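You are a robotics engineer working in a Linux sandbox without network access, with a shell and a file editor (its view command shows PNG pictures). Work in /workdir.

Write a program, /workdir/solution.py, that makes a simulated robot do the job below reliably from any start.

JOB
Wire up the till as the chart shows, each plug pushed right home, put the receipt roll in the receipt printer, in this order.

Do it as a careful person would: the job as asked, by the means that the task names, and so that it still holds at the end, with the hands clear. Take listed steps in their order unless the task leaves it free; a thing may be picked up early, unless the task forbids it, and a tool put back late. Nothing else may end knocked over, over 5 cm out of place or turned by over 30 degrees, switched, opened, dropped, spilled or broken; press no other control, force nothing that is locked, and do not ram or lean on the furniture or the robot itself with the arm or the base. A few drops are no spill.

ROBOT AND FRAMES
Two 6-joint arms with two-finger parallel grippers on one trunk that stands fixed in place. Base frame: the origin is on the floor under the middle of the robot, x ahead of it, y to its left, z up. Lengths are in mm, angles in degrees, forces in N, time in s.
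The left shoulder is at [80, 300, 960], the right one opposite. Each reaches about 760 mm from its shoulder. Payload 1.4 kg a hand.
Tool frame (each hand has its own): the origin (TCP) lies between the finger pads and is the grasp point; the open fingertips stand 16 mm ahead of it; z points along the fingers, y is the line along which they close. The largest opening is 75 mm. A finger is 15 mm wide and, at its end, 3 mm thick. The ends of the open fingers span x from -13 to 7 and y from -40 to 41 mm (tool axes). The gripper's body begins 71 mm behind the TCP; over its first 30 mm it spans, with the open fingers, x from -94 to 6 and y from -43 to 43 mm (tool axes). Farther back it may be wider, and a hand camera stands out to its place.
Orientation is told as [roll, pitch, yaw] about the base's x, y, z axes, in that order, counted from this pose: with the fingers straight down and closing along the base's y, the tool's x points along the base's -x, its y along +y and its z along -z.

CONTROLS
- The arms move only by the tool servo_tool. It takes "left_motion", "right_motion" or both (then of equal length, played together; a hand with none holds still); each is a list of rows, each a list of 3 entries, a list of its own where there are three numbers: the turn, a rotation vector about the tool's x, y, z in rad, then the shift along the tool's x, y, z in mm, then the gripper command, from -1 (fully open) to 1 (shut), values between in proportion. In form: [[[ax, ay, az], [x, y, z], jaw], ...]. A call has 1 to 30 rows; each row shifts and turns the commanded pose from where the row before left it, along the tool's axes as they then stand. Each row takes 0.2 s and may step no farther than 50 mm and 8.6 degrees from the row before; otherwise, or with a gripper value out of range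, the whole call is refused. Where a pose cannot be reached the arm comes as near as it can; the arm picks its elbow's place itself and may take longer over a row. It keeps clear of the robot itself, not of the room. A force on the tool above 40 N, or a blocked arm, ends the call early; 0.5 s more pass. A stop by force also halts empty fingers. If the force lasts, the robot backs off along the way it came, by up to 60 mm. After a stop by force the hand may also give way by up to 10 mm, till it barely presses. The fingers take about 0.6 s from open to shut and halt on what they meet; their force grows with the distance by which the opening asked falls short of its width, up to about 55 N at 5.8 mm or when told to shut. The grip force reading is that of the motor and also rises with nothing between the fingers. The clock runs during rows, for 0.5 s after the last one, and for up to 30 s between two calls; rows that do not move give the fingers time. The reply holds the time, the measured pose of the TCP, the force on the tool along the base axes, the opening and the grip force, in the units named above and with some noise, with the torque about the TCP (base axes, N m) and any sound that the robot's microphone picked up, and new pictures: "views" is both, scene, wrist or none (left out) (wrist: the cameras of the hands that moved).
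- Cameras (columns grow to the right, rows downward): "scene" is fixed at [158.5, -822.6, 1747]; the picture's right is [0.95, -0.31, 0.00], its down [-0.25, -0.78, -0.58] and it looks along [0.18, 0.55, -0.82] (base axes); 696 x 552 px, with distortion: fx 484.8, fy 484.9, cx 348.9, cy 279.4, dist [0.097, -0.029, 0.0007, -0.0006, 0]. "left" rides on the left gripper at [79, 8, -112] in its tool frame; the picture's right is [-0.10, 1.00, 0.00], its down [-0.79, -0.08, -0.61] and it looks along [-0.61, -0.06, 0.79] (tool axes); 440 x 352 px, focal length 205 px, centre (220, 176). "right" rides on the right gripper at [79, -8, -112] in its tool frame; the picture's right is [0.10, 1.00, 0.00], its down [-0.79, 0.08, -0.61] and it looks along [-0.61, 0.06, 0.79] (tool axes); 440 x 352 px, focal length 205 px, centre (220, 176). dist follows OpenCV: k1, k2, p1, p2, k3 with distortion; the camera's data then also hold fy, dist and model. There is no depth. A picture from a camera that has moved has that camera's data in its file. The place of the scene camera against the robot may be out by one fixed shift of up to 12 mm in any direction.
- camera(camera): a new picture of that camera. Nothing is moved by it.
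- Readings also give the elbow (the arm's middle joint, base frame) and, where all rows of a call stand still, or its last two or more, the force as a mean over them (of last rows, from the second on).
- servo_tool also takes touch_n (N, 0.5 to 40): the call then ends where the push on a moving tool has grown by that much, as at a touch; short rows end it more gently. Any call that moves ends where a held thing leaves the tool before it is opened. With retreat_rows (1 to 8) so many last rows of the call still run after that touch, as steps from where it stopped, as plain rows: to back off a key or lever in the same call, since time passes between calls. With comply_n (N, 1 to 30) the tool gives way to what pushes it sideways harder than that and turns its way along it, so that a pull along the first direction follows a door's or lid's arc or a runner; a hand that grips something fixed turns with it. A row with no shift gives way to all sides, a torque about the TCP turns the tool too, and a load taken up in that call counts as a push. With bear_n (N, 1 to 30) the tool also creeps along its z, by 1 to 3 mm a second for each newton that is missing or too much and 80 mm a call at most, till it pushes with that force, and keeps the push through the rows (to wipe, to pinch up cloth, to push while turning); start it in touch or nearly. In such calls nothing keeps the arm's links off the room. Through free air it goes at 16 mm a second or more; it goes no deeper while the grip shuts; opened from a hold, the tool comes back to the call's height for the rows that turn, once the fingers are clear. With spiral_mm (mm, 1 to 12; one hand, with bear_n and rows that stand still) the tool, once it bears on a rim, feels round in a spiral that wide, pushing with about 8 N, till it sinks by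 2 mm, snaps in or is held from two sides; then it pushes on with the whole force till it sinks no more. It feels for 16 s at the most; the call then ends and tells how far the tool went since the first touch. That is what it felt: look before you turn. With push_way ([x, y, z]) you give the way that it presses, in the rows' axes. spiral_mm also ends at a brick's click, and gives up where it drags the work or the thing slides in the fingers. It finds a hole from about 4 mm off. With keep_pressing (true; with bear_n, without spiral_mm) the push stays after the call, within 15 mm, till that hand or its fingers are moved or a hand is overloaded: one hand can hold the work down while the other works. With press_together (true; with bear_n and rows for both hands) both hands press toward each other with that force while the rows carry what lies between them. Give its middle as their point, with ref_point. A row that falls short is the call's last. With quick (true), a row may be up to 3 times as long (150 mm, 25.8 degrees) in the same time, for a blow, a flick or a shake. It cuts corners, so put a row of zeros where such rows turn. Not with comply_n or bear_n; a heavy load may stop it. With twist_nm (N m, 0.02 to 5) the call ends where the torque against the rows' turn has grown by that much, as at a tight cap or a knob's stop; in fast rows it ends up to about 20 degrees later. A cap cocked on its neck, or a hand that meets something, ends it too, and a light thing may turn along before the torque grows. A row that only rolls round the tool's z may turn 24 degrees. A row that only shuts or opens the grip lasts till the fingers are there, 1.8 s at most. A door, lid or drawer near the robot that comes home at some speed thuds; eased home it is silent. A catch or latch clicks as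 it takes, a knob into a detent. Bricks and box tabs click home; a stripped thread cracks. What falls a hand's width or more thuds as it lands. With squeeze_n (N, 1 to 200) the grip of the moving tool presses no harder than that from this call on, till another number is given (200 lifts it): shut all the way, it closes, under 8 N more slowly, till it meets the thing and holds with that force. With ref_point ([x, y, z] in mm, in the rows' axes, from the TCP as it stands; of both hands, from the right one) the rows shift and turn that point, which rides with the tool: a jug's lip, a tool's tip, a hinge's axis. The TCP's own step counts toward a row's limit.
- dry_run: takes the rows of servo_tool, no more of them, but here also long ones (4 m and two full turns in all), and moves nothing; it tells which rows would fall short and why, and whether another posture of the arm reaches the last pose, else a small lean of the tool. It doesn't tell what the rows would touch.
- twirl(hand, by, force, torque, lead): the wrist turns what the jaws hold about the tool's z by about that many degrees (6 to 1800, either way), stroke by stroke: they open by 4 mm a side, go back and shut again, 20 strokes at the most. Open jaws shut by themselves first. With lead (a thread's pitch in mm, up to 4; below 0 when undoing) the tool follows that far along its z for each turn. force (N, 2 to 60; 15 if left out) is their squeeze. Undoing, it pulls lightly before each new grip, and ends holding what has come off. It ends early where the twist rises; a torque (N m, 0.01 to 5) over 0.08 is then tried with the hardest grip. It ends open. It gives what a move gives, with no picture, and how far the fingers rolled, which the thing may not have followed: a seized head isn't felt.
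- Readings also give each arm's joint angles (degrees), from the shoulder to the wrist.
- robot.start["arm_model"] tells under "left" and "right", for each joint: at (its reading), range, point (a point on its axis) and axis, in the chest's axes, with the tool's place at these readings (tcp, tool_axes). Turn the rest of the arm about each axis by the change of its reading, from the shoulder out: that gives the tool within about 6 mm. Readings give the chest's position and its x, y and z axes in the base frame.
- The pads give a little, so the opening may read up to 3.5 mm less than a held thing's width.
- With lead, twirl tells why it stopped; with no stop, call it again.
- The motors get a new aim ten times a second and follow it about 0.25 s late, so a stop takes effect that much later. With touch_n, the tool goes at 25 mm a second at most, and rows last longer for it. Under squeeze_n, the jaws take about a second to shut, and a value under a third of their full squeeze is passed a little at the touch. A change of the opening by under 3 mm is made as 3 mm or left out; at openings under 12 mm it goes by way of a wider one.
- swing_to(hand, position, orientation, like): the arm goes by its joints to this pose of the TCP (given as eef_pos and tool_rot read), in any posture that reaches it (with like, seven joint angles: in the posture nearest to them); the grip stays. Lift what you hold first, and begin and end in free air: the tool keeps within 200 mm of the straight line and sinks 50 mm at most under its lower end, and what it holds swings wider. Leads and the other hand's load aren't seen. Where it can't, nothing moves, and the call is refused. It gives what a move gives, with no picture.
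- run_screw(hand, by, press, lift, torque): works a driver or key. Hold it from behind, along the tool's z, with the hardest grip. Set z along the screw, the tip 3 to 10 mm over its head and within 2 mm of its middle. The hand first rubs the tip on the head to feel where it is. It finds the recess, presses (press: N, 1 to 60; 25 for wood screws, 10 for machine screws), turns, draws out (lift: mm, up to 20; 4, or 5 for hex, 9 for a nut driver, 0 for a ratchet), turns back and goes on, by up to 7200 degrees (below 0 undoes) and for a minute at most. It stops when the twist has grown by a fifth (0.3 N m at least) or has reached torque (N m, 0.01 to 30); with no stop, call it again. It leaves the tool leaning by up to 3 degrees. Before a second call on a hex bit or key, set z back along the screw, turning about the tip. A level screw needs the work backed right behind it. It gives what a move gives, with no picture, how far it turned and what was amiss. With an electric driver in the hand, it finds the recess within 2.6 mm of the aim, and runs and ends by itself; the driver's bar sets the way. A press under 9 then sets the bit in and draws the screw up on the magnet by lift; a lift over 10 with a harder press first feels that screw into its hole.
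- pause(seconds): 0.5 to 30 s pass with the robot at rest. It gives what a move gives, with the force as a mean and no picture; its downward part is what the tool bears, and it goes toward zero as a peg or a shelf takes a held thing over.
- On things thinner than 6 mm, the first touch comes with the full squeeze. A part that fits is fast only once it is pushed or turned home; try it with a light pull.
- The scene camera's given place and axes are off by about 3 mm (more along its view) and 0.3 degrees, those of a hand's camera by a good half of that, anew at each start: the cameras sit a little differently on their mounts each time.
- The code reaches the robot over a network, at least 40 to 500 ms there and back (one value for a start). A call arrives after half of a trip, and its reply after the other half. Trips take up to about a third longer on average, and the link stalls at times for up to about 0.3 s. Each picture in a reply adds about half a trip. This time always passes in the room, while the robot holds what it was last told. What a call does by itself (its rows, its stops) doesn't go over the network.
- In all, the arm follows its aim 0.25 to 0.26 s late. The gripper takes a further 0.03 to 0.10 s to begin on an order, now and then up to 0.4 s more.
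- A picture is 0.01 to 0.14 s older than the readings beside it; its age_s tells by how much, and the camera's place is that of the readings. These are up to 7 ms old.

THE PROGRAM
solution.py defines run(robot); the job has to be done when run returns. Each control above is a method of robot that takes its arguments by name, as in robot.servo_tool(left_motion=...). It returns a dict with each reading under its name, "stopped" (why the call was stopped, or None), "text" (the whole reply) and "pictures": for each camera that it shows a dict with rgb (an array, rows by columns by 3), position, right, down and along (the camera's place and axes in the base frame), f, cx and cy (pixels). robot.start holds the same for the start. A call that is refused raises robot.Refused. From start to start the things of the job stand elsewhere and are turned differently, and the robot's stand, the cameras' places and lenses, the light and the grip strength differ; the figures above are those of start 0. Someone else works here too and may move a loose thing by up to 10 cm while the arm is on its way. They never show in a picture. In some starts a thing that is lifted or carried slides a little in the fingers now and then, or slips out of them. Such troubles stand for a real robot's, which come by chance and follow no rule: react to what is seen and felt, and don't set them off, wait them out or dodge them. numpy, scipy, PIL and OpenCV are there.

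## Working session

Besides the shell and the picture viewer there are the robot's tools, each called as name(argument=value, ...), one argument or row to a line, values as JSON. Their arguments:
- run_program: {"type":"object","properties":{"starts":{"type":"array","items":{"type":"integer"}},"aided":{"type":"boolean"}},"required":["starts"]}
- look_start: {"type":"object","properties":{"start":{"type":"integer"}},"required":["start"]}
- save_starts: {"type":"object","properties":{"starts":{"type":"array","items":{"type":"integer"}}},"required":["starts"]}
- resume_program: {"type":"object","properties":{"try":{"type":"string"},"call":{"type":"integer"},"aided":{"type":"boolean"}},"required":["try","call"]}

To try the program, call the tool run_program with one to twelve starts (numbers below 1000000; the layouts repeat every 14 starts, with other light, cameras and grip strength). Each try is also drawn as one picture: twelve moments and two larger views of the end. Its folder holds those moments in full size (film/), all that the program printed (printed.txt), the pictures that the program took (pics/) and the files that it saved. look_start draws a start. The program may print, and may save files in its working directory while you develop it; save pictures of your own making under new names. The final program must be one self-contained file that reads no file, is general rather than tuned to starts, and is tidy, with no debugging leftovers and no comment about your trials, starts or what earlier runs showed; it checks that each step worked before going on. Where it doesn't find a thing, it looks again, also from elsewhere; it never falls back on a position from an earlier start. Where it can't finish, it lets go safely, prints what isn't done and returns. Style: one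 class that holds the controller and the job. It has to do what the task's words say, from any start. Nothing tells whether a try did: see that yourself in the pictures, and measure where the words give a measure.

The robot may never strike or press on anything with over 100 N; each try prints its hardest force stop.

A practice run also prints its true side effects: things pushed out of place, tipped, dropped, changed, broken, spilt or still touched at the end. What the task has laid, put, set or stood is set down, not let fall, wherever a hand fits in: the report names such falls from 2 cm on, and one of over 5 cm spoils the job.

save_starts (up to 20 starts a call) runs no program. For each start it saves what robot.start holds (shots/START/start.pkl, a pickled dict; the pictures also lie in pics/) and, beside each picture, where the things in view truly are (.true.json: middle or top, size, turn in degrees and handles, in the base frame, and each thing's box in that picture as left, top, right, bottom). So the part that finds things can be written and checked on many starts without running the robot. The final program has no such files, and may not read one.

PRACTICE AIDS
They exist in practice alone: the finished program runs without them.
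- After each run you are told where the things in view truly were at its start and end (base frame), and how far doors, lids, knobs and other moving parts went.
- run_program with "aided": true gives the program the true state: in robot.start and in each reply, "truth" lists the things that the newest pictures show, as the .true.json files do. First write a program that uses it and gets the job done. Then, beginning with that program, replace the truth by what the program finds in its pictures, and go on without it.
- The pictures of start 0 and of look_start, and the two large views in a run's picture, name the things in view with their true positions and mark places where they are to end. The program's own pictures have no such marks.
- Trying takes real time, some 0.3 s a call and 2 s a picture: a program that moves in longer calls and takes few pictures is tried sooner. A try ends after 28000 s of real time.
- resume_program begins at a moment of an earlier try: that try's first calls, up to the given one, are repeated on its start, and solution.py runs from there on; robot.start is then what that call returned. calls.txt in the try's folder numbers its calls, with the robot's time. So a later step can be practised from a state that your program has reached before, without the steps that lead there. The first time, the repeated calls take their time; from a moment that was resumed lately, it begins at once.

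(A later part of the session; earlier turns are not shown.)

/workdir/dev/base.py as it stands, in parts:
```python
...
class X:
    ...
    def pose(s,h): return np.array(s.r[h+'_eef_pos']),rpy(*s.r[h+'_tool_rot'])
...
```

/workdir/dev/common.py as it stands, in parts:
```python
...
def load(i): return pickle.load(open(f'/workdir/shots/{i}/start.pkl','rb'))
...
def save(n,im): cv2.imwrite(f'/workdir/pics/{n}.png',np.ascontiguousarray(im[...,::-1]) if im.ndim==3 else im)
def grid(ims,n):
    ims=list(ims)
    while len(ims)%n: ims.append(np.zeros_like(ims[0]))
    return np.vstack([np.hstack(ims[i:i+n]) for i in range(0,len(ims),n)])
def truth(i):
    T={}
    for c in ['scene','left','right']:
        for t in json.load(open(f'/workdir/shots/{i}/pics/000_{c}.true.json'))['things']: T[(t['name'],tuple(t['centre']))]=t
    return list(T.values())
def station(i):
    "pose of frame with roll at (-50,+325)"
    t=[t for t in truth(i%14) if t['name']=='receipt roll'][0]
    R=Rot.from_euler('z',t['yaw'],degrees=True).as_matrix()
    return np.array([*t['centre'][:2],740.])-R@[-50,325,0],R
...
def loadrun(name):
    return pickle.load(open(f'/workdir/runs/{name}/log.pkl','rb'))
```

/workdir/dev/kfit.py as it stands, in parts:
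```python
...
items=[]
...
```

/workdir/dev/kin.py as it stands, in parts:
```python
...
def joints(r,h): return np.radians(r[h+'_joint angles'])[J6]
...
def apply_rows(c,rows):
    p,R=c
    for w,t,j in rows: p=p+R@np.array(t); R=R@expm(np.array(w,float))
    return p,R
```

View /workdir/start0/pics/000_scene.png

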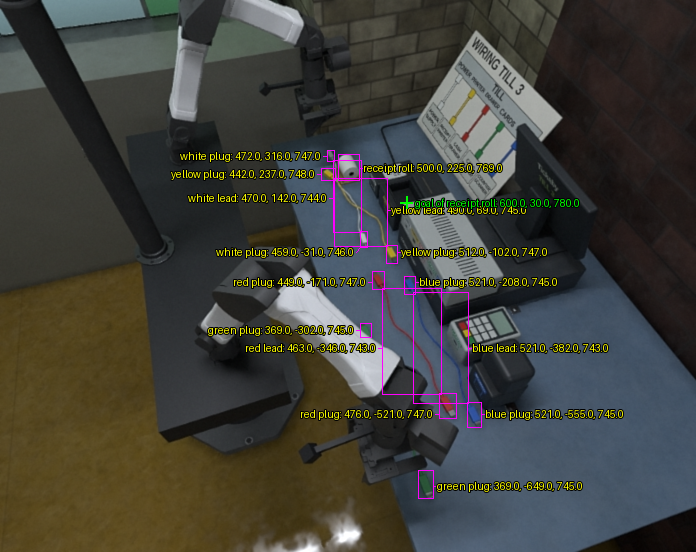

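```bash
cd /workdir; cat dev/track0.py | head -40; cat dev/kfit.py; cat solution.py | tail -32; ls runs/004_start2 runs/004_start2/pics | head -30; python -c "
import pickle,numpy as np
np.set_printoptions(precision=3,suppress=True,linewidth=200)
s=pickle.load(open('shots/0/start.pkl','rb'))
print(s.keys())
for h in ['left','right']:
    for k,v in s['arm_model'][h].items(): print(h,k,np.array(v).tolist() if not isinstance(v,str) else v)
"
```

```text
from common import *; from kin import *
from scipy.optimize import least_squares
np.set_printoptions(precision=2,suppress=True,linewidth=200)
COL=dict(white=(225,225,225),yellow=(215,175,20),red=(185,35,35),green=(35,135,65),blue=(35,85,195))
LIGHT=(165,170,170); DARK=(42,43,46)
HOLE=dict(white=(6,6),yellow=(12.5,9.5),red=(12.5,9.5),green=(13,5.5),blue=(13,5.5))
SOCK=[('white',0,0,97,LIGHT),('yellow',0,-50,97,LIGHT),('red',0,-100,97,LIGHT),('green',0,-150,97,LIGHT),('blue',0,-200,97,LIGHT),
('white',0,235,25,DARK),('yellow',0,130,34,DARK),('red',0,-160,34,DARK),('green',0,-305,34,LIGHT),('blue',0,-415,34,DARK)]
P=np.array([s[1:4] for s in SOCK],float)
EXT=(24,29,15)
def grid2(s,m=0):
    return np.meshgrid(np.arange(EXT[1]+m,-EXT[2]-m-1e-6,-s),np.arange(EXT[0]+m,-EXT[0]-m-1e-6,-s),indexing='ij')
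def template(k,s,blur):
    c,_,_,_,base=SOCK[k]; Z,Y=grid2(0.25); im=np.zeros(Y.shape+(3,),np.float32)+np.float32(base)
    rect=lambda w,h,z=0:(abs(Y)<=w/2)&(abs(Z-z)<=h/2)
    im[rect(32,26)&~rect(29.4,23.4)]=COL[c]
    im[rect(46,13,21)]=COL[c]
    ink=np.float32((20,20,20) if c in('white','yellow') else (230,230,230))
    im[rect(41,7,21)]=0.6*np.float32(COL[c])+0.4*ink
    w,h=HOLE[c]
    if c=='white': im[np.hypot(Y,Z)<=3.6]=(150,150,150); im[np.hypot(Y,Z)<=3]=(15,15,15)
    else: im[rect(w+1.2,h+1.2)]=(130,130,130); im[rect(w,h)]=(20,20,20)
    im=cv2.GaussianBlur(im,(0,0),blur/0.25); n=int(round(s/0.25))
    return np.ascontiguousarray(im[::n,::n])
def camof(p,st):
    R=np.array([p['right'],p['down'],p['along']]).T; R=Rot.from_matrix(R).as_matrix()
    return st[1].T@(p['position']-st[0]),st[1].T@R
def pj(cam,X):
    d=(X-cam[0])@cam[1]; z=np.maximum(d[...,2:],1)
    return d[...,:2]/z*205+[220,176]
def gmask(img):
    return None
def patch(img,cam,X0,s,m):
    Z,Y=grid2(s,m); uv=pj(cam,X0+np.stack([0*Y,Y,Z],-1)).astype(np.float32)
    ok=(uv[...,0]>0)&(uv[...,0]<439)&(uv[...,1]>0)&(uv[...,1]<351)
    return cv2.remap(img,uv[...,0],uv[...,1],cv2.INTER_CUBIC).astype(np.float32),ok
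def peak(S):
    i,j=np.unravel_index(S.argmax(),S.shape)
    if not(0<i<S.shape[0]-1 and 0<j<S.shape[1]-1): return None
    f=lambda a,b,c:0.5*(a-c)/(a-2*b+c)
from direct import *
from scipy.optimize import least_squares
import sys
names=['004_start2','004_start4','004_start8']
D=[d for d in pickle.load(open('D.pkl','rb')) if sum(t[2]>0.75 for t in d[6].values())>=3]
LL={n:loadrun(n) for n in names}
groups=[(n,h) for n in names for h in('left','right')]
items=[]
for nm,i,h,c0,c,H,T in D:
    L=LL[nm]; K=Kin(L[0][2],h); r=L[i][2]; q=joints(r,h); p,R,J,A,Pt=K.fk(q,True); o=L[0][1]['o']
    qp=joints(L[i-1][2],h)
    # gravity lever: unit masses at elbow, wrist, hand
    m=[(Pt[2],1,0.8),((Pt[1]+Pt[2])/2,1,0.6),(Pt[3],2,0.6),((Pt[2]+Pt[3])/2,2,0.4),(Pt[4],3,0.4),(Pt[5],4,0.35),(Pt[5]+R[:,2]*50,5,0.5)]
    tau=np.array([sum(A[j]@np.cross(x-Pt[j],[0,0,-9.81*w])/1000 for x,l,w in m if l>=j) for j in range(6)])
    cp=c0[0]+o; Jc=np.vstack([np.cross(A,cp-Pt).T*np.pi/180,A.T])
    Jm=np.zeros((6,6)); Jm[:3,:3]=R; Jm[3:,3:]=R
    y=np.r_[c[0]-c0[0],np.degrees(logm(c[1]@c0[1].T))]
    C=np.linalg.inv(H)+np.diag([.1]*3+[.02]*3)**2; W=np.linalg.cholesky(np.linalg.inv(C)).T
    fr=J.T@np.r_[r[h+'_force'],np.array(r[h+'_moment'])*1000]/1000
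    items.append(dict(g=groups.index((nm,h)),Jc=Jc,Jm=Jm,y=y,W=W,tau=tau,sg=np.sign(q-qp),q=q,C=C,fr=fr,i=i))
def fit(feats,show=True):
    n=len(groups); per=12+sum(6 for f in feats if f[1]); sh=3+sum(6 for f in feats if not f[1]); N=per*n+sh
    A=[];b=[]
    for it in items:
        M=np.zeros((6,N)); o=per*it['g']; M[:,o:o+6]=it['Jc']; M[:,o+6:o+12]=it['Jm']; M[:3,per*n:per*n+3]=np.eye(3); a=o+12; s=per*n+3
        for f,own in feats:
            if own: M[:,a:a+6]=it['Jc']*f(it); a+=6
            else: M[:,s:s+6]=it['Jc']*f(it); s+=6
        it['M']=M; A.append(it['W']@M); b.append(it['W']@it['y'])
    pr=np.r_[np.tile(np.r_[[3]*6,[1.5]*3,[.25]*3,[2]*(per-12)],n),[20]*3,[2]*(sh-3)]
    A=np.vstack(A+[np.diag(1/pr)]); b=np.r_[np.concatenate(b),np.zeros(N)]
    x=np.linalg.lstsq(A,b,rcond=None)[0]; res=(A@x-b)[:6*len(items)]
    E=np.array([it['y']-it['M']@x for it in items])
    print('chi rms',res.std().round(2),'res rms',E.std(0))
    if show:
        for g in range(n): print(groups[g],x[per*g:per*g+per])
        print('shared',x[per*n:])
    return x
print(len(items),np.median([np.sqrt(np.diag(it['C'])) for it in items],0), np.std([it['tau'] for it in items],0),np.mean([it['tau'] for it in items],0))
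fit([])
fit([(lambda it:it['tau'],0)])
fit([(lambda it:it['tau'],0),(lambda it:np.sign(it['tau']),0)],0)
fit([(lambda it:it['tau'],0),(lambda it:it['sg'],0)],0)
fit([(lambda it:it['tau'],1)],0)
fit([(lambda it:it['tau'],0),(lambda it:it['q']-np.radians([0,30,100,30,90,0]),1)],0)
fit([(lambda it:it['tau'],0),(lambda it:np.tanh(it['tau']/.05),1),(lambda it:it['sg'],0)],1)
        rows=s.rows(s.pose(h) if frm=='meas' else s.cmd[h],(p,R),s.jaw[h],step)+[[[0,0,0],[0,0,0],s.jaw[h]]]*still
        r=s.call('servo_tool',**{h+'_motion':rows},**k); s.cmd[h]=(p,R); s.show(h,p,R); return r
    def show(s,h,p=None,R=None):
        q,Q=s.pose(h); r=s.r
        e='' if p is None else f'err {np.round(q-p,1)} {np.round(np.degrees(Rot.from_matrix(Q@R.T).as_rotvec()),1)}'
        print(file=open("dbg.txt","a"),*(len(s.log),r['time'],h,q,r[h+'_tool_rot'],e,'F',r[h+'_force'],'w',r[h+'_width'],r[h+'_finger_force'],r["stopped"]))
    def dump(s,n='log.pkl'): pickle.dump(s.log,open(n,'wb'))
def run(robot):
    x=X(robot)
    o=np.array([500,0,740.]); h='right'; R=rpy(0,-42,0); x.jaw[h]=0.9
    def note(t):
        print(t,[l for l in x.r['text'].split('\n') if not l.startswith(('left_','right_','chest','time','right joints'))],file=open('dbg.txt','a'))
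    x.go(h,o+[-100,-110,100],R,frm='cmd',still=3)
    x.go(h,o+[-50,-110,45],R,frm='cmd',still=3,views='both')
    for d in range(-40,50,10):
        x.go(h,o+[d,-110,45],R,frm='cmd',still=3,step=5); note(d)
        if x.r['stopped'] or x.r['right_force'][0]<-28: break
    x.call('camera',camera='right')
    x.go(h,o+[-50,-110,45],R,frm='cmd',still=3,step=10)
    x.go(h,o+[-30,-110,45],R,frm='cmd',still=3,step=10)
    way=(R.T@[1,0,0]).tolist(); z=[[0,0,0],[0,0,0],0.9]
    for f in (8,16,28):
        x.call('servo_tool',right_motion=[z]*15,bear_n=f,push_way=way,keep_pressing=True); x.show(h); note('bear')
    x.call('camera',camera='right')
    x.call('servo_tool',right_motion=[z]*5,bear_n=20,push_way=way); x.show(h); note('bear no keep')
    x.call('servo_tool',right_motion=[z]*5); x.show(h); note('still')
    x.call('servo_tool',right_motion=[[[0,0,0],(R.T@[-10,0,0]).tolist(),0.9]]*4+[z]*4); x.show(h); note('back 40')
    x.call('servo_tool',right_motion=[[[0,0,0],(R.T@[0,0,-5]).tolist(),0.9]]*12,touch_n=6); x.show(h); note('touch')
    x.call('servo_tool',right_motion=[z]*5); x.show(h); note('still')
    x.call('servo_tool',right_motion=[[[0,0,0],(R.T@[0,0,10]).tolist(),0.9]]*4+[z]*4); x.show(h); note('up 40')
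    x.log.insert(0,('start',dict(o=o,S=np.eye(3)),robot.start))
    x.dump()
runs/004_start2:
calls.txt
film
film.png
log.pkl
pics
printed.txt
solution.py

runs/004_start2/pics:
000_left.json
000_left.png
000_right.json
000_right.png
000_scene.json
000_scene.png
001_left.json
001_left.png
002_left.json
002_left.png
003_left.json
003_left.png
005_left.json
005_left.png
006_left.json
006_left.png
007_left.json
007_left.png
009_left.json
009_left.png
dict_keys(['stopped', 'text', 'time', 'left_eef_pos', 'left_tool_rot', 'left_force', 'left_moment', 'left_width', 'left_finger_force', 'left_joint angles', 'left_elbow', 'right_eef_pos', 'right_tool_rot', 'right_force', 'right_moment', 'right_width', 'right_finger_force', 'right_joint angles', 'right_elbow', 'chest position', 'chest axes', 'pictures', 'arm_model'])
left at [-0.41, 26.43, 0.0, 92.8, 60.48, 89.12, -0.87]
left range [[-148.0, 173.0], [-88.0, 118.0], [0.0, 0.0], [2.0, 175.0], [-88.0, 88.0], [2.0, 178.0], [-118.0, 118.0]]
left point [[60.0, 300.0, -40.9], [80.0, 300.1, 0.0], [80.0, 300.1, 0.0], [197.5, 301.0, 236.4], [440.6, 302.7, 169.1], [480.5, 303.0, 95.3], [441.2, 302.2, 59.8]]
left axis [[0.0, 0.0, -1.0], [-0.0072, 1.0, 0.0], [0.0, 0.0, 0.0], [-0.0072, 1.0, 0.0], [-0.0072, 1.0, 0.0], [1.0, 0.0072, 0.005], [-0.0051, 0.0153, 0.9999]]
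left slides [False, False, False, False, False, False, False]
left tcp [397.8, 300.6, -71.4]
left tool_axes [[-1.0, 0.008, -0.0052], [0.0081, 0.9999, -0.0153], [0.0051, -0.0153, -0.9999]]
right at [-52.05, 27.2, 0.0, 93.78, 59.2, 90.13, -51.1]
right range [[-148.0, 173.0], [-88.0, 118.0], [0.0, 0.0], [2.0, 175.0], [-88.0, 88.0], [2.0, 178.0], [-118.0, 118.0]]
right point [[60.0, -300.0, -40.9], [72.3, -315.8, 0.0], [72.3, -315.8, 0.0], [146.5, -410.9, 234.8], [294.7, -600.9, 160.2], [318.8, -631.9, 86.0], [294.4, -600.7, 50.9]]
right axis [[0.0, 0.0, 1.0], [0.7885, 0.615, 0.0], [0.0, 0.0, 0.0], [0.7885, 0.615, 0.0], [0.7885, 0.615, 0.0], [-0.615, 0.7885, 0.003], [-0.0037, 0.001, -1.0]]
right slides [False, False, False, False, False, False, False]
right tcp [250.0, -599.8, -80.0]
right tool_axes [[-0.9999, 0.0165, 0.0037], [0.0165, 0.9999, 0.0009], [-0.0037, 0.001, -1.0]]
```

```bash
cd /workdir/dev; OMP_NUM_THREADS=1 python -c "
from common import *
L=loadrun('004_start2')
ims=[]
for n,k,r in L:
    for c,p in r.get('pictures',{}).items():
        if c!='scene': ims.append(p['rgb'])
print(len(ims))
save('z',grid(ims[2:50:8],3))
"
```

```text
52
```

View /workdir/pics/z.png

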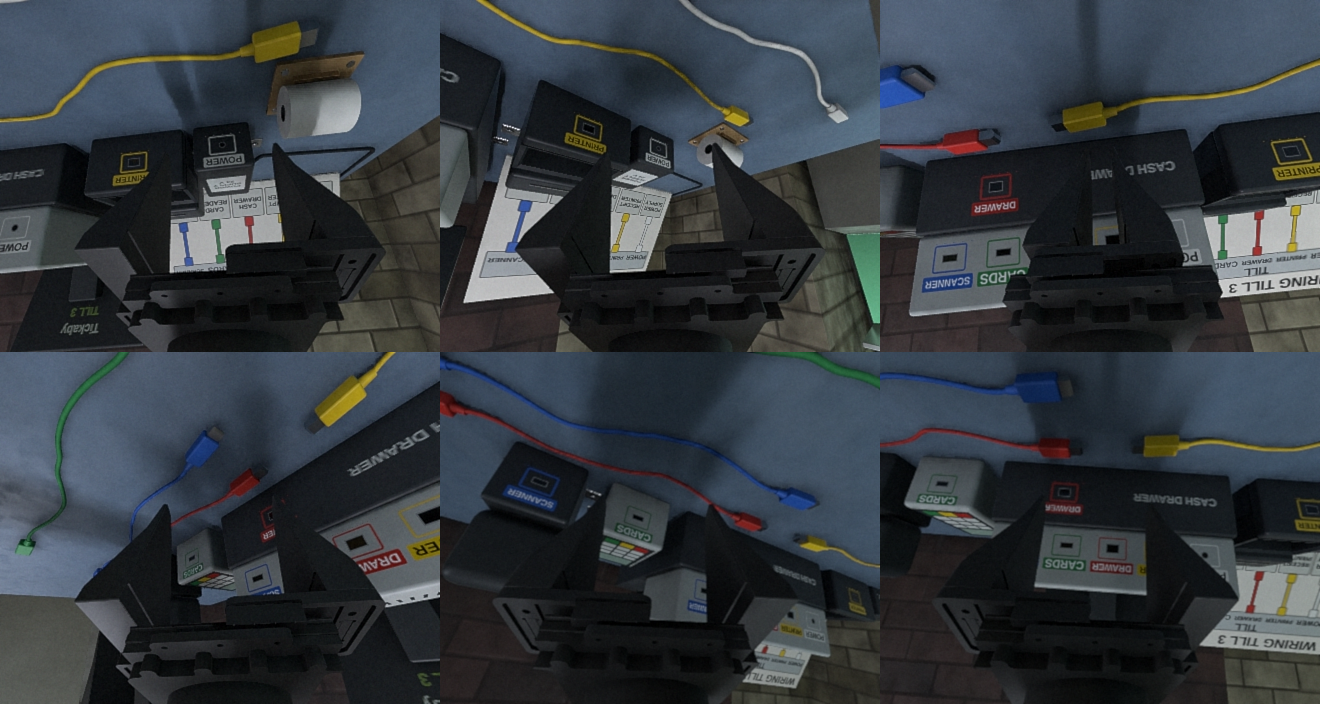

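```bash
cd /workdir/dev; cat > stiff.py <<'E'
from common import *; from kin import *
import glob
np.set_printoptions(precision=2,suppress=True,linewidth=200)
for nm in ['004_start2','004_start4','004_start8']+[g.split('/')[-1] for g in glob.glob('/workdir/runs/00[56]*')]:
    L=loadrun(nm); s=L[0][2]
    for h in('left','right'):
        K=Kin(s,h); c=pose(s,h); G=[];T=[]
        for n,k,r in L[1:]:
            if n!='servo_tool': continue
            if r['stopped'] or 'bear_n' in k or 'reach' in r['text']: break
            if h+'_motion' not in k: continue
            c=apply_rows(c,k[h+'_motion']); q=joints(r,h); cq,e=K.ik(*c,q); J=K.fk(q,True)[2]
            G.append(np.degrees(cq-q)); T.append(-J.T@np.r_[r[h+'_force'],1000*np.array(r[h+'_moment'])]/1000)
        if len(G)<5: continue
        G=np.array(G);T=np.array(T); f=[np.polyfit(G[:,j],T[:,j],1) for j in range(6)]
        print(nm,h,len(G),'K',np.array([a[0]*57.3 for a in f]),'gap0',np.array([-a[1]/a[0] for a in f]),'res',np.array([np.std(T[:,j]-np.polyval(f[j],G[:,j])) for j in range(6)]),'max',np.abs(G).max(0))
E
OMP_NUM_THREADS=1 python stiff.py
python - <<'E'
import sys; sys.path.insert(0,'/workdir/dev')
from common import *
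for i in range(14):
    o,S=station(i); out=[]
    for c in ['white','yellow','red','green','blue']:
        l=[]
        for t in truth(i):
            if t['name']==c+' plug':
                p=(np.array(t['centre'])-o)@S+[4.2,0,0]; yaw=(t['yaw']+90-np.degrees(np.arctan2(S[1,0],S[0,0]))+180)%360-180
                l.append((round(p[1]),round(p[0]),round(yaw)))
        out.append(c[0]+' '+' '.join('%d,%d,%d'%(x,y,a) for y,x,a in sorted(set(l))))
    print(i,' | '.join(out))
E
```

```text
004_start2 left 22 K [ 14.4  -30.08  87.58 -22.4    5.39  -2.68] gap0 [-0.86 -0.39 -0.19 -1.22  1.11  1.8 ] res [0.42 0.64 1.15 1.61 0.15 0.22] max [0.64 2.18 3.47 1.54 1.   1.05]
004_start4 left 17 K [ 28.79 -22.61 113.94   7.91   7.75  -3.44] gap0 [-0.29 -1.23  0.17  5.06  0.66  1.84] res [0.47 0.82 0.96 1.5  0.15 0.2 ] max [0.67 1.66 1.49 1.33 1.18 1.19]
004_start8 left 22 K [ 19.11 -20.12  59.29 -28.23   7.12  -1.25] gap0 [-0.75 -0.23 -0.24 -0.96  1.06  3.72] res [0.4  0.62 1.27 1.46 0.14 0.21] max [0.57 3.13 5.06 2.06 1.03 1.27]
006_start2 right 5 K [65.75 86.78 60.85 -8.67 11.47  4.59] gap0 [-0.2   0.75  0.31 -5.21  0.57 -0.6 ] res [0.31 0.79 0.23 0.52 0.07 0.07] max [1.2  3.04 3.12 1.12 1.21 1.43]
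0 w -87,69,-93 -74,416,91 | y -34,-2,-88 -104,337,111 | r -70,-421,-86 -97,-71,94 | g -177,-549,-90 -177,-202,90 | b -25,-455,-90 -25,-108,90
1 w -184,65,-101 -119,406,79 | y -88,57,-97 -46,405,83 | r -70,-467,-93 -79,-126,79 | g -189,-444,-89 -193,-97,91 | b -42,-561,-103 -58,-230,82
2 w -149,33,-83 -189,378,97 | y -51,-62,-81 -103,285,98 | r -17,-517,-87 -37,-167,93 | g -180,-450,-89 -186,-103,91 | b -59,-512,-83 -103,-168,97
3 w -92,-112,-93 -101,229,81 | y -106,20,-89 -139,371,100 | r -57,-546,-91 -49,-195,89 | g -202,-539,-95 -171,-194,85 | b -146,-455,-85 -176,-110,95
4 w -170,19,-91 -166,367,89 | y -35,63,-92 -23,413,88 | r -68,-536,-96 -34,-187,84 | g -182,-407,-88 -194,-60,92 | b -116,-437,-92 -106,-90,88
5 w -178,-67,-89 -185,281,91 | y -58,13,-80 -117,359,100 | r -42,-480,-84 -96,-134,99 | g -174,-482,-86 -200,-136,94 | b -95,-494,-101 -32,-153,80
6 w -62,-59,-83 -102,286,97 | y -40,-138,-90 -37,213,89 | r -52,-498,-85 -90,-152,95 | g -149,-424,-91 -143,-77,89 | b -93,-570,-90 -49,-226,78
7 w -174,35,-90 -114,368,64 | y -128,-65,-90 -99,280,75 | r -34,-498,-84 -68,-149,96 | g -178,-537,-85 -208,-191,95 | b -138,-462,-80 -195,-120,100
8 w -184,15,-88 -195,362,92 | y -131,-39,-94 -108,311,86 | r -29,-466,-87 -46,-116,93 | g -177,-444,-87 -197,-97,93 | b -113,-460,-86 -136,-114,94
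9 w -128,-88,-101 -34,247,75 | y -34,-50,-77 -114,290,100 | r -73,-458,-90 -71,-108,90 | g -149,-409,-85 -179,-63,95 | b -179,-522,-101 -112,-182,79
10 w -203,-3,-93 -182,343,87 | y -60,41,-78 -135,383,102 | r -2,-534,-81 -59,-188,99 | g -206,-507,-95 -177,-161,85 | b -135,-428,-102 -60,-90,78
11 w -198,-48,-95 -170,299,85 | y -89,-50,-84 -127,299,96 | r -74,-441,-95 -42,-91,85 | g -203,-470,-92 -189,-123,88 | b 20,-585,-79 -45,-244,101
12 w -156,-24,-86 -178,323,94 | y -31,-134,-82 -80,214,98 | r -140,-435,-94 -94,-85,84 | g -121,-585,-106 -29,-250,88 | b -48,-478,-88 -131,-158,92
13 w -194,35,-95 -164,381,85 | y -28,-147,-90 -26,204,90 | r -2,-532,-80 -64,-187,100 | g -152,-419,-85 -183,-74,95 | b -128,-503,-90 -128,-157,90
```

```bash
cd /workdir/dev; cat runs 2>/dev/null; cat ff.py; cat ../runs/006_start2/dbg.txt | cut -c1-260 | grep -v '^[0-9-]* \[\]' | head -50
```

```text
from common import *; from kin import *
np.set_printoptions(precision=2,suppress=True,linewidth=200)
X=[];Y=[]
for nm in ('004_start2','004_start4','004_start8'):
  L=loadrun(nm); st=L[0][2]
  for h in ('left','right'):
    K=Kin(st,h); c=pose(st,h); qp=joints(st,h)
    for n,k,r in L[1:]:
        if h+'_motion' not in k: continue
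        if 'out of reach' in r['text'] : break
        if k[h+'_motion'][-1][1]!=[0,0,0]: break
        c=apply_rows(c,k[h+'_motion']); q=joints(r,h); p,R,J,_,_=K.fk(q,True); J[:3]/=1000
        qc,e=K.ik(*c,q); X.append((J,qc-q)); Y.append(np.r_[r[h+'_force'],r[h+'_moment']])
Y=np.array(Y)
for w in (1,0.3,0.1,0.03):
 for lam in (0.001,0.01,0.03,0.1):
  W=np.diag([1,1,1,w,w,w])
  A=np.array([-W@np.linalg.solve(W@J@J.T@W+lam**2*np.eye(6),W@J)*d for J,d in X])
  k=np.linalg.lstsq(A[:,:3].reshape(-1,6),Y[:,:3].ravel(),rcond=None)[0]; print(w,lam,k,(A@k-Y).std(0))
A=np.array([np.vstack([-np.linalg.solve(J[:3,:3].T,np.eye(3)),]) *d[:3] for J,d in X]); k=np.linalg.lstsq(A.reshape(-1,3),Y[:,:3].ravel(),rcond=None)[0]; print(k,(A@k-Y[:,:3]).std(0))
1 2.6 right [ 403.3 -104.   848.4] [1.0, -42.4, 0.6] err [3.3 6.  8.4] [ 0.7 -0.4  1.3] F [-0.1, 0.6, 3.4] w 2.9 0.0 None
2 4.5 right [ 443.8 -111.5  786.9] [-0.4, -41.8, -0.2] err [-6.2 -1.5  1.9] [-0.3  0.2 -0.5] F [-5.3, -2.2, 1.9] w 2.9 0.1 None
3 6.2 right [ 456.1 -110.8  789.3] [0.1, -42.5, -0.6] err [-3.9 -0.8  4.3] [ 0.1 -0.5 -0.5] F [-5.4, -2.9, 3.0] w 2.9 0.2 None
4 7.9 right [ 464.6 -110.2  790.5] [0.4, -42.8, -0.8] err [-5.4 -0.2  5.5] [ 0.3 -0.8 -0.5] F [-10.6, -4.0, 5.2] w 2.7 0.0 None
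5 9.6 right [ 463.3 -111.4  790.7] [-0.7, -41.5, -0.1] err [-16.7  -1.4   5.7] [-0.5  0.5 -0.6] F [-24.6, -8.9, 12.4] w 2.2 0.1 None
6 11.0 right [ 459.2 -113.9  793.4] [-2.6, -39.5, 1.0] err [-30.8  -3.9   8.4] [-2.   2.5 -0.7] F [-3.9, 0.4, 3.6] w 2.7 0.1 stopped in row 4 (right hand): the force on the tool passed its limit at 40 N (the readings are from after the stop); the commanded pos
-10 ['stops so far: 1, the hardest at 40 N', 'stopped in row 4 (right hand): the force on the tool passed its limit at 40 N (the readings are from after the stop); the commanded pose is now the measured one']
8 13.2 right [ 419.2 -115.   784.8] [-2.7, -38.0, 2.0] err [-30.8  -5.   -0.2] [-2.1  4.   0.3] F [5.2, 2.4, -2.5] w 2.9 0.1 None
9 14.9 right [ 438.2 -112.   796.2] [-1.1, -40.2, -0.1] err [-31.8  -2.   11.2] [-0.8  1.8 -0.8] F [-4.2, -2.5, 1.9] w 2.9 0.1 None
10 18.6 right [ 463.  -114.4  797.7] [-2.5, -39.6, 0.6]  F [-14.7, -4.6, 6.6] w 2.7 0.1 None
bear ['stops so far: 1, the hardest at 40 N']
11 22.2 right [ 461.3 -115.7  798.4] [-3.6, -38.1, 1.4]  F [-22.1, -7.2, 11.4] w 2.4 0.0 None
bear ['stops so far: 1, the hardest at 40 N']
12 24.1 right [ 455.7 -118.6  802.5] [-6.1, -34.8, 3.0]  F [-2.6, -0.9, 3.1] w 2.7 0.1 stopped in row 7 (right hand): the force on the tool passed its limit at 40 N (the readings are from after the stop); the commanded pose is now the measured one
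bear ['stops so far: 2, the hardest at 40 N', 'stopped in row 7 (right hand): the force on the tool passed its limit at 40 N (the readings are from after the stop); the commanded pose is now the measured one']
14 25.9 right [ 452.1 -122.2  804.8] [-8.3, -31.2, 4.5]  F [-23.6, -6.6, 11.6] w 2.2 0.0 None
bear no keep ['stops so far: 2, the hardest at 40 N']
15 27.6 right [ 451.9 -122.3  805. ] [-8.4, -31.0, 4.5]  F [-24.2, -7.3, 12.4] w 2.2 0.1 None
still ['stops so far: 2, the hardest at 40 N']
16 29.9 right [ 443.9 -121.3  793.9] [-6.5, -33.9, 3.6]  F [4.7, 3.2, -2.5] w 2.9 0.1 None
back 40 ['stops so far: 2, the hardest at 40 N']
17 33.3 right [ 444.3 -121.3  757.7] [-5.4, -35.8, 2.9]  F [-0.6, 0.4, 2.7] w 2.8 0.0 stopped in row 12 (right hand): the force on the tool changed by as much as was asked; the commanded pose now lies on the row's line, as far along as the tool got
touch ['stops so far: 2, the hardest at 40 N', "stopped in row 12 (right hand): the force on the tool changed by as much as was asked; the commanded pose now lies on the row's line, as far along as the tool got"]
18 34.9 right [ 444.3 -121.3  757.7] [-5.4, -35.8, 2.9]  F [-0.5, -0.1, 1.3] w 2.8 0.2 None
still ['stops so far: 2, the hardest at 40 N']
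19 37.2 right [ 440.9 -123.4  782.1] [-6.4, -34.2, 3.5]  F [0.3, -1.4, -4.2] w 2.9 0.1 None
up 40 ['stops so far: 2, the hardest at 40 N']
```

save_starts(
  starts=[14,15,16,17,18,19,20,21,22,23,24,25,26,27,28,29,30,31,32,33],
)

```text
shots/14: start.pkl, pics/000_scene.true.json, pics/000_right.true.json, pics/000_left.true.json
shots/15: start.pkl, pics/000_scene.true.json, pics/000_right.true.json, pics/000_left.true.json
shots/16: start.pkl, pics/000_scene.true.json, pics/000_right.true.json, pics/000_left.true.json
shots/17: start.pkl, pics/000_scene.true.json, pics/000_right.true.json, pics/000_left.true.json
shots/18: start.pkl, pics/000_scene.true.json, pics/000_right.true.json, pics/000_left.true.json
shots/19: start.pkl, pics/000_scene.true.json, pics/000_right.true.json, pics/000_left.true.json
shots/20: start.pkl, pics/000_scene.true.json, pics/000_right.true.json, pics/000_left.true.json
shots/21: start.pkl, pics/000_scene.true.json, pics/000_right.true.json, pics/000_left.true.json
shots/22: start.pkl, pics/000_scene.true.json, pics/000_right.true.json, pics/000_left.true.json
shots/23: start.pkl, pics/000_scene.true.json, pics/000_right.true.json, pics/000_left.true.json
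shots/24: start.pkl, pics/000_scene.true.json, pics/000_right.true.json, pics/000_left.true.json
shots/25: start.pkl, pics/000_scene.true.json, pics/000_right.true.json, pics/000_left.true.json
shots/26: start.pkl, pics/000_scene.true.json, pics/000_right.true.json, pics/000_left.true.json
shots/27: start.pkl, pics/000_scene.true.json, pics/000_right.true.json, pics/000_left.true.json
shots/28: start.pkl, pics/000_scene.true.json, pics/000_right.true.json, pics/000_left.true.json
shots/29: start.pkl, pics/000_scene.true.json, pics/000_right.true.json, pics/000_left.true.json
shots/30: start.pkl, pics/000_scene.true.json, pics/000_right.true.json, pics/000_left.true.json
shots/31: start.pkl, pics/000_scene.true.json, pics/000_right.true.json, pics/000_left.true.json
shots/32: start.pkl, pics/000_scene.true.json, pics/000_right.true.json, pics/000_left.true.json
shots/33: start.pkl, pics/000_scene.true.json, pics/000_right.true.json, pics/000_left.true.json
```

```bash
cd /workdir/dev; python - <<'E'
from common import *
for i in range(34):
    s=load(i); p=s['pictures']
    print(i,[(c,p[c]['rgb'].shape[:2],round(p[c]['f']),p[c]['cx'],'dist' in p[c]) for c in p],np.round(p['scene']['position']),np.round(s['left_eef_pos']),np.round(s['right_eef_pos'])) if i>=14 and i%2==0 or i==23 else None
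save('z',grid([cv2.resize(load(i)['pictures']['scene']['rgb'],(348,276),interpolation=cv2.INTER_AREA) for i in range(14,34)],5))
E
```

```text
14 [('scene', (552, 696), 696, 348.9, True), ('right', (352, 440), 205, 220.0, False), ('left', (352, 440), 205, 220.0, False)] [   87. -1182.  1875.] [398. 305. 888.] [ 250. -600.  880.]
16 [('scene', (552, 696), 628, 348.9, True), ('right', (352, 440), 205, 220.0, False), ('left', (352, 440), 205, 220.0, False)] [-250.  572. 1515.] [397. 301. 883.] [ 396. -301.  882.]
18 [('scene', (552, 696), 650, 348.9, True), ('right', (352, 440), 205, 220.0, False), ('left', (352, 440), 205, 220.0, False)] [  65.  409. 1814.] [398. 302. 883.] [ 397. -305.  883.]
20 [('scene', (552, 696), 675, 348.9, True), ('right', (352, 440), 205, 220.0, False), ('left', (352, 440), 205, 220.0, False)] [-257. -948. 1233.] [397. 300. 882.] [ 396. -306.  882.]
22 [('scene', (552, 696), 484, 348.9, True), ('right', (352, 440), 205, 220.0, False), ('left', (352, 440), 205, 220.0, False)] [ 193. -298. 1950.] [398. 301. 884.] [ 398. -299.  883.]
23 [('scene', (552, 696), 523, 348.9, True), ('right', (352, 440), 205, 220.0, False), ('left', (352, 440), 205, 220.0, False)] [ 522. -373. 1825.] [397. 305. 883.] [ 397. -305.  882.]
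24 [('scene', (552, 696), 595, 348.9, True), ('right', (352, 440), 205, 220.0, False), ('left', (352, 440), 205, 220.0, False)] [ 294.  471. 1834.] [398. 301. 883.] [ 396. -305.  883.]
26 [('scene', (552, 696), 734, 348.9, True), ('right', (352, 440), 205, 220.0, False), ('left', (352, 440), 205, 220.0, False)] [-178. -931. 1178.] [396. 296. 884.] [ 397. -301.  882.]
28 [('scene', (552, 696), 734, 348.9, True), ('right', (352, 440), 205, 220.0, False), ('left', (352, 440), 205, 220.0, False)] [ -105. -1296.  2267.] [398. 302. 889.] [ 250. -600.  881.]
30 [('scene', (552, 696), 503, 348.9, True), ('right', (352, 440), 205, 220.0, False), ('left', (352, 440), 205, 220.0, False)] [ 172. -363. 1959.] [397. 302. 883.] [ 397. -300.  883.]
32 [('scene', (552, 696), 639, 348.9, True), ('right', (352, 440), 205, 220.0, False), ('left', (352, 440), 205, 220.0, False)] [ 112.  423. 1825.] [397. 301. 883.] [ 398. -300.  883.]
```

View /workdir/pics/z.png

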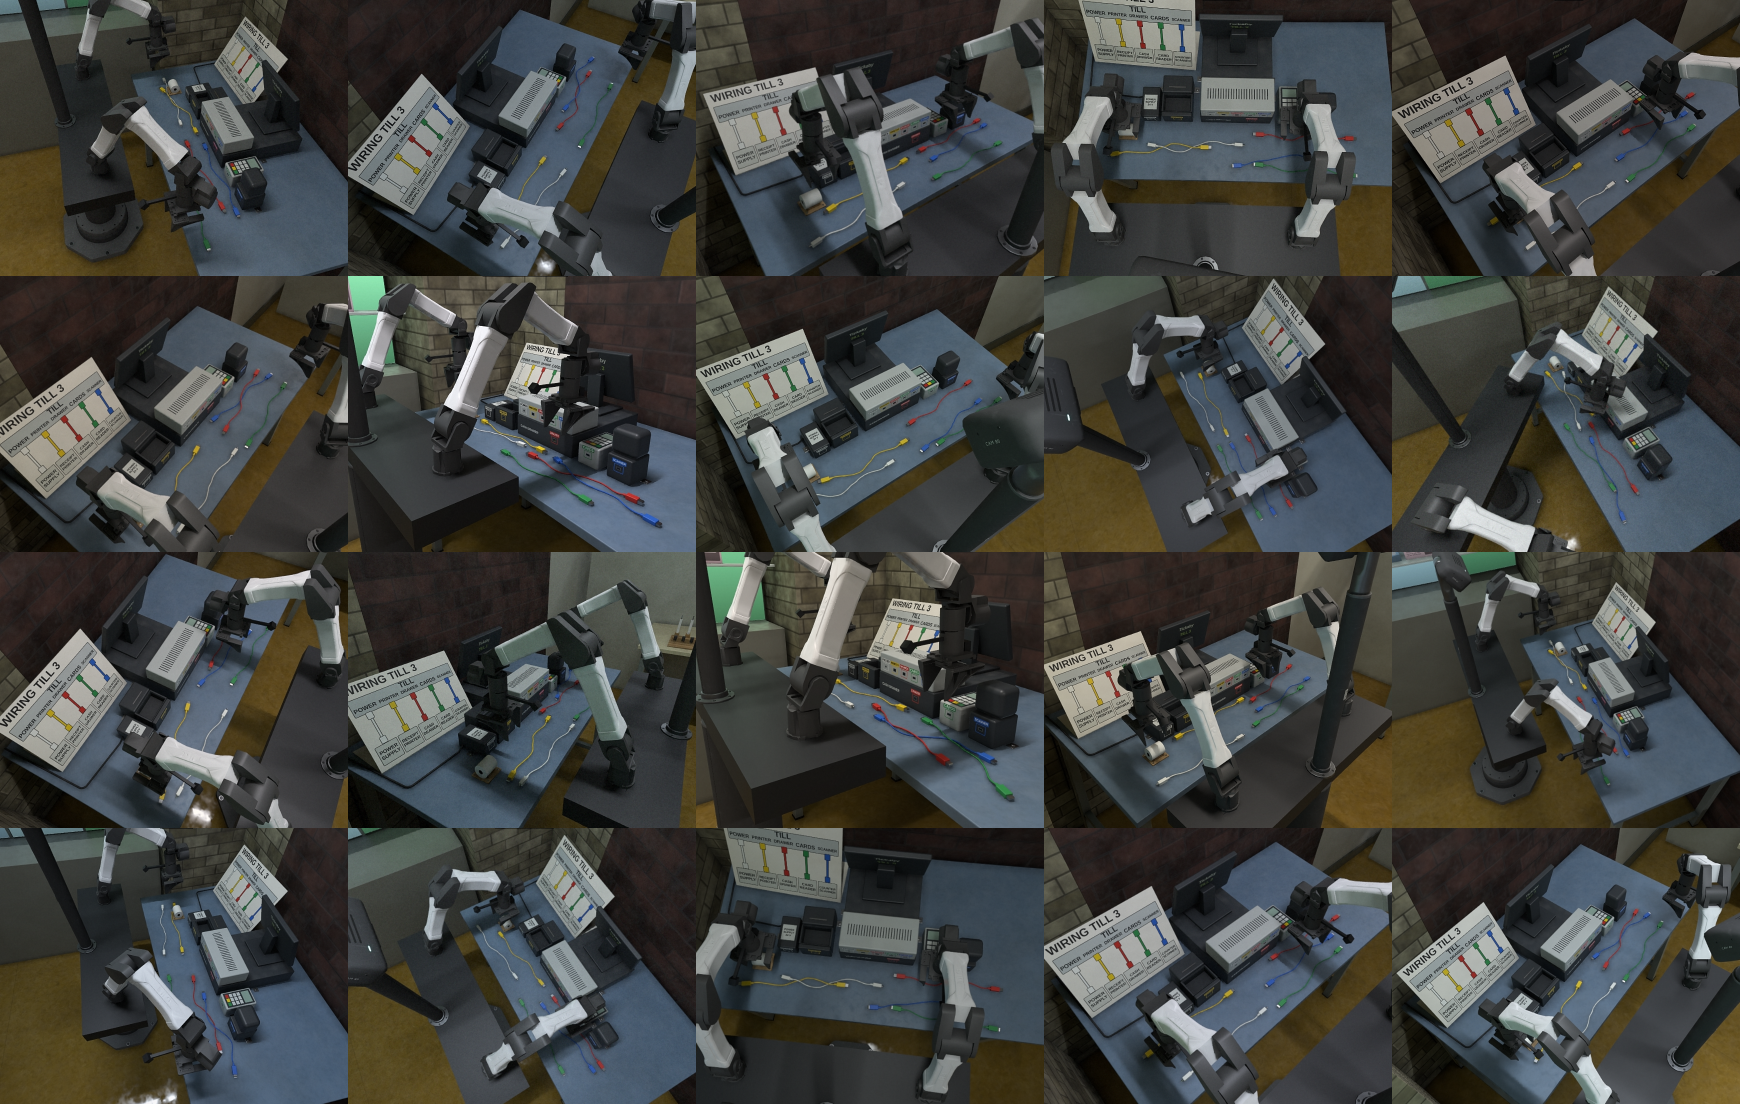

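```bash
cd /workdir/dev; python - <<'E'
from common import *
for i in [0,14,28,2,16,30,9,23]:
    print(i,[(t['name'][:3],t['centre'][:2],t['yaw']) for t in truth(i) if t['name'] in('red plug','receipt roll')])
E
```

```text
0 [('red', [449.0, -171.0], 4.0), ('red', [476.0, -521.0], -176.0), ('rec', [500.0, 225.0], 0.0)]
14 [('red', [449.0, -171.0], 4.0), ('red', [476.0, -521.0], -176.0), ('rec', [500.0, 225.0], 0.0)]
28 [('red', [449.0, -171.0], 4.0), ('red', [476.0, -521.0], -176.0), ('rec', [500.0, 225.0], 0.0)]
2 [('red', [459.0, -167.0], 3.0), ('red', [479.0, -517.0], -177.0), ('rec', [450.0, 325.0], 0.0)]
16 [('red', [459.0, -167.0], 3.0), ('red', [479.0, -517.0], -177.0), ('rec', [450.0, 325.0], 0.0)]
30 [('red', [459.0, -167.0], 3.0), ('red', [479.0, -517.0], -177.0), ('rec', [450.0, 325.0], 0.0)]
9 [('red', [447.0, 295.0], 45.0), ('red', [694.0, 46.0], -135.0), ('rec', [159.0, 619.0], 45.0)]
23 [('red', [447.0, 295.0], 45.0), ('red', [694.0, 46.0], -135.0), ('rec', [159.0, 619.0], 45.0)]
```

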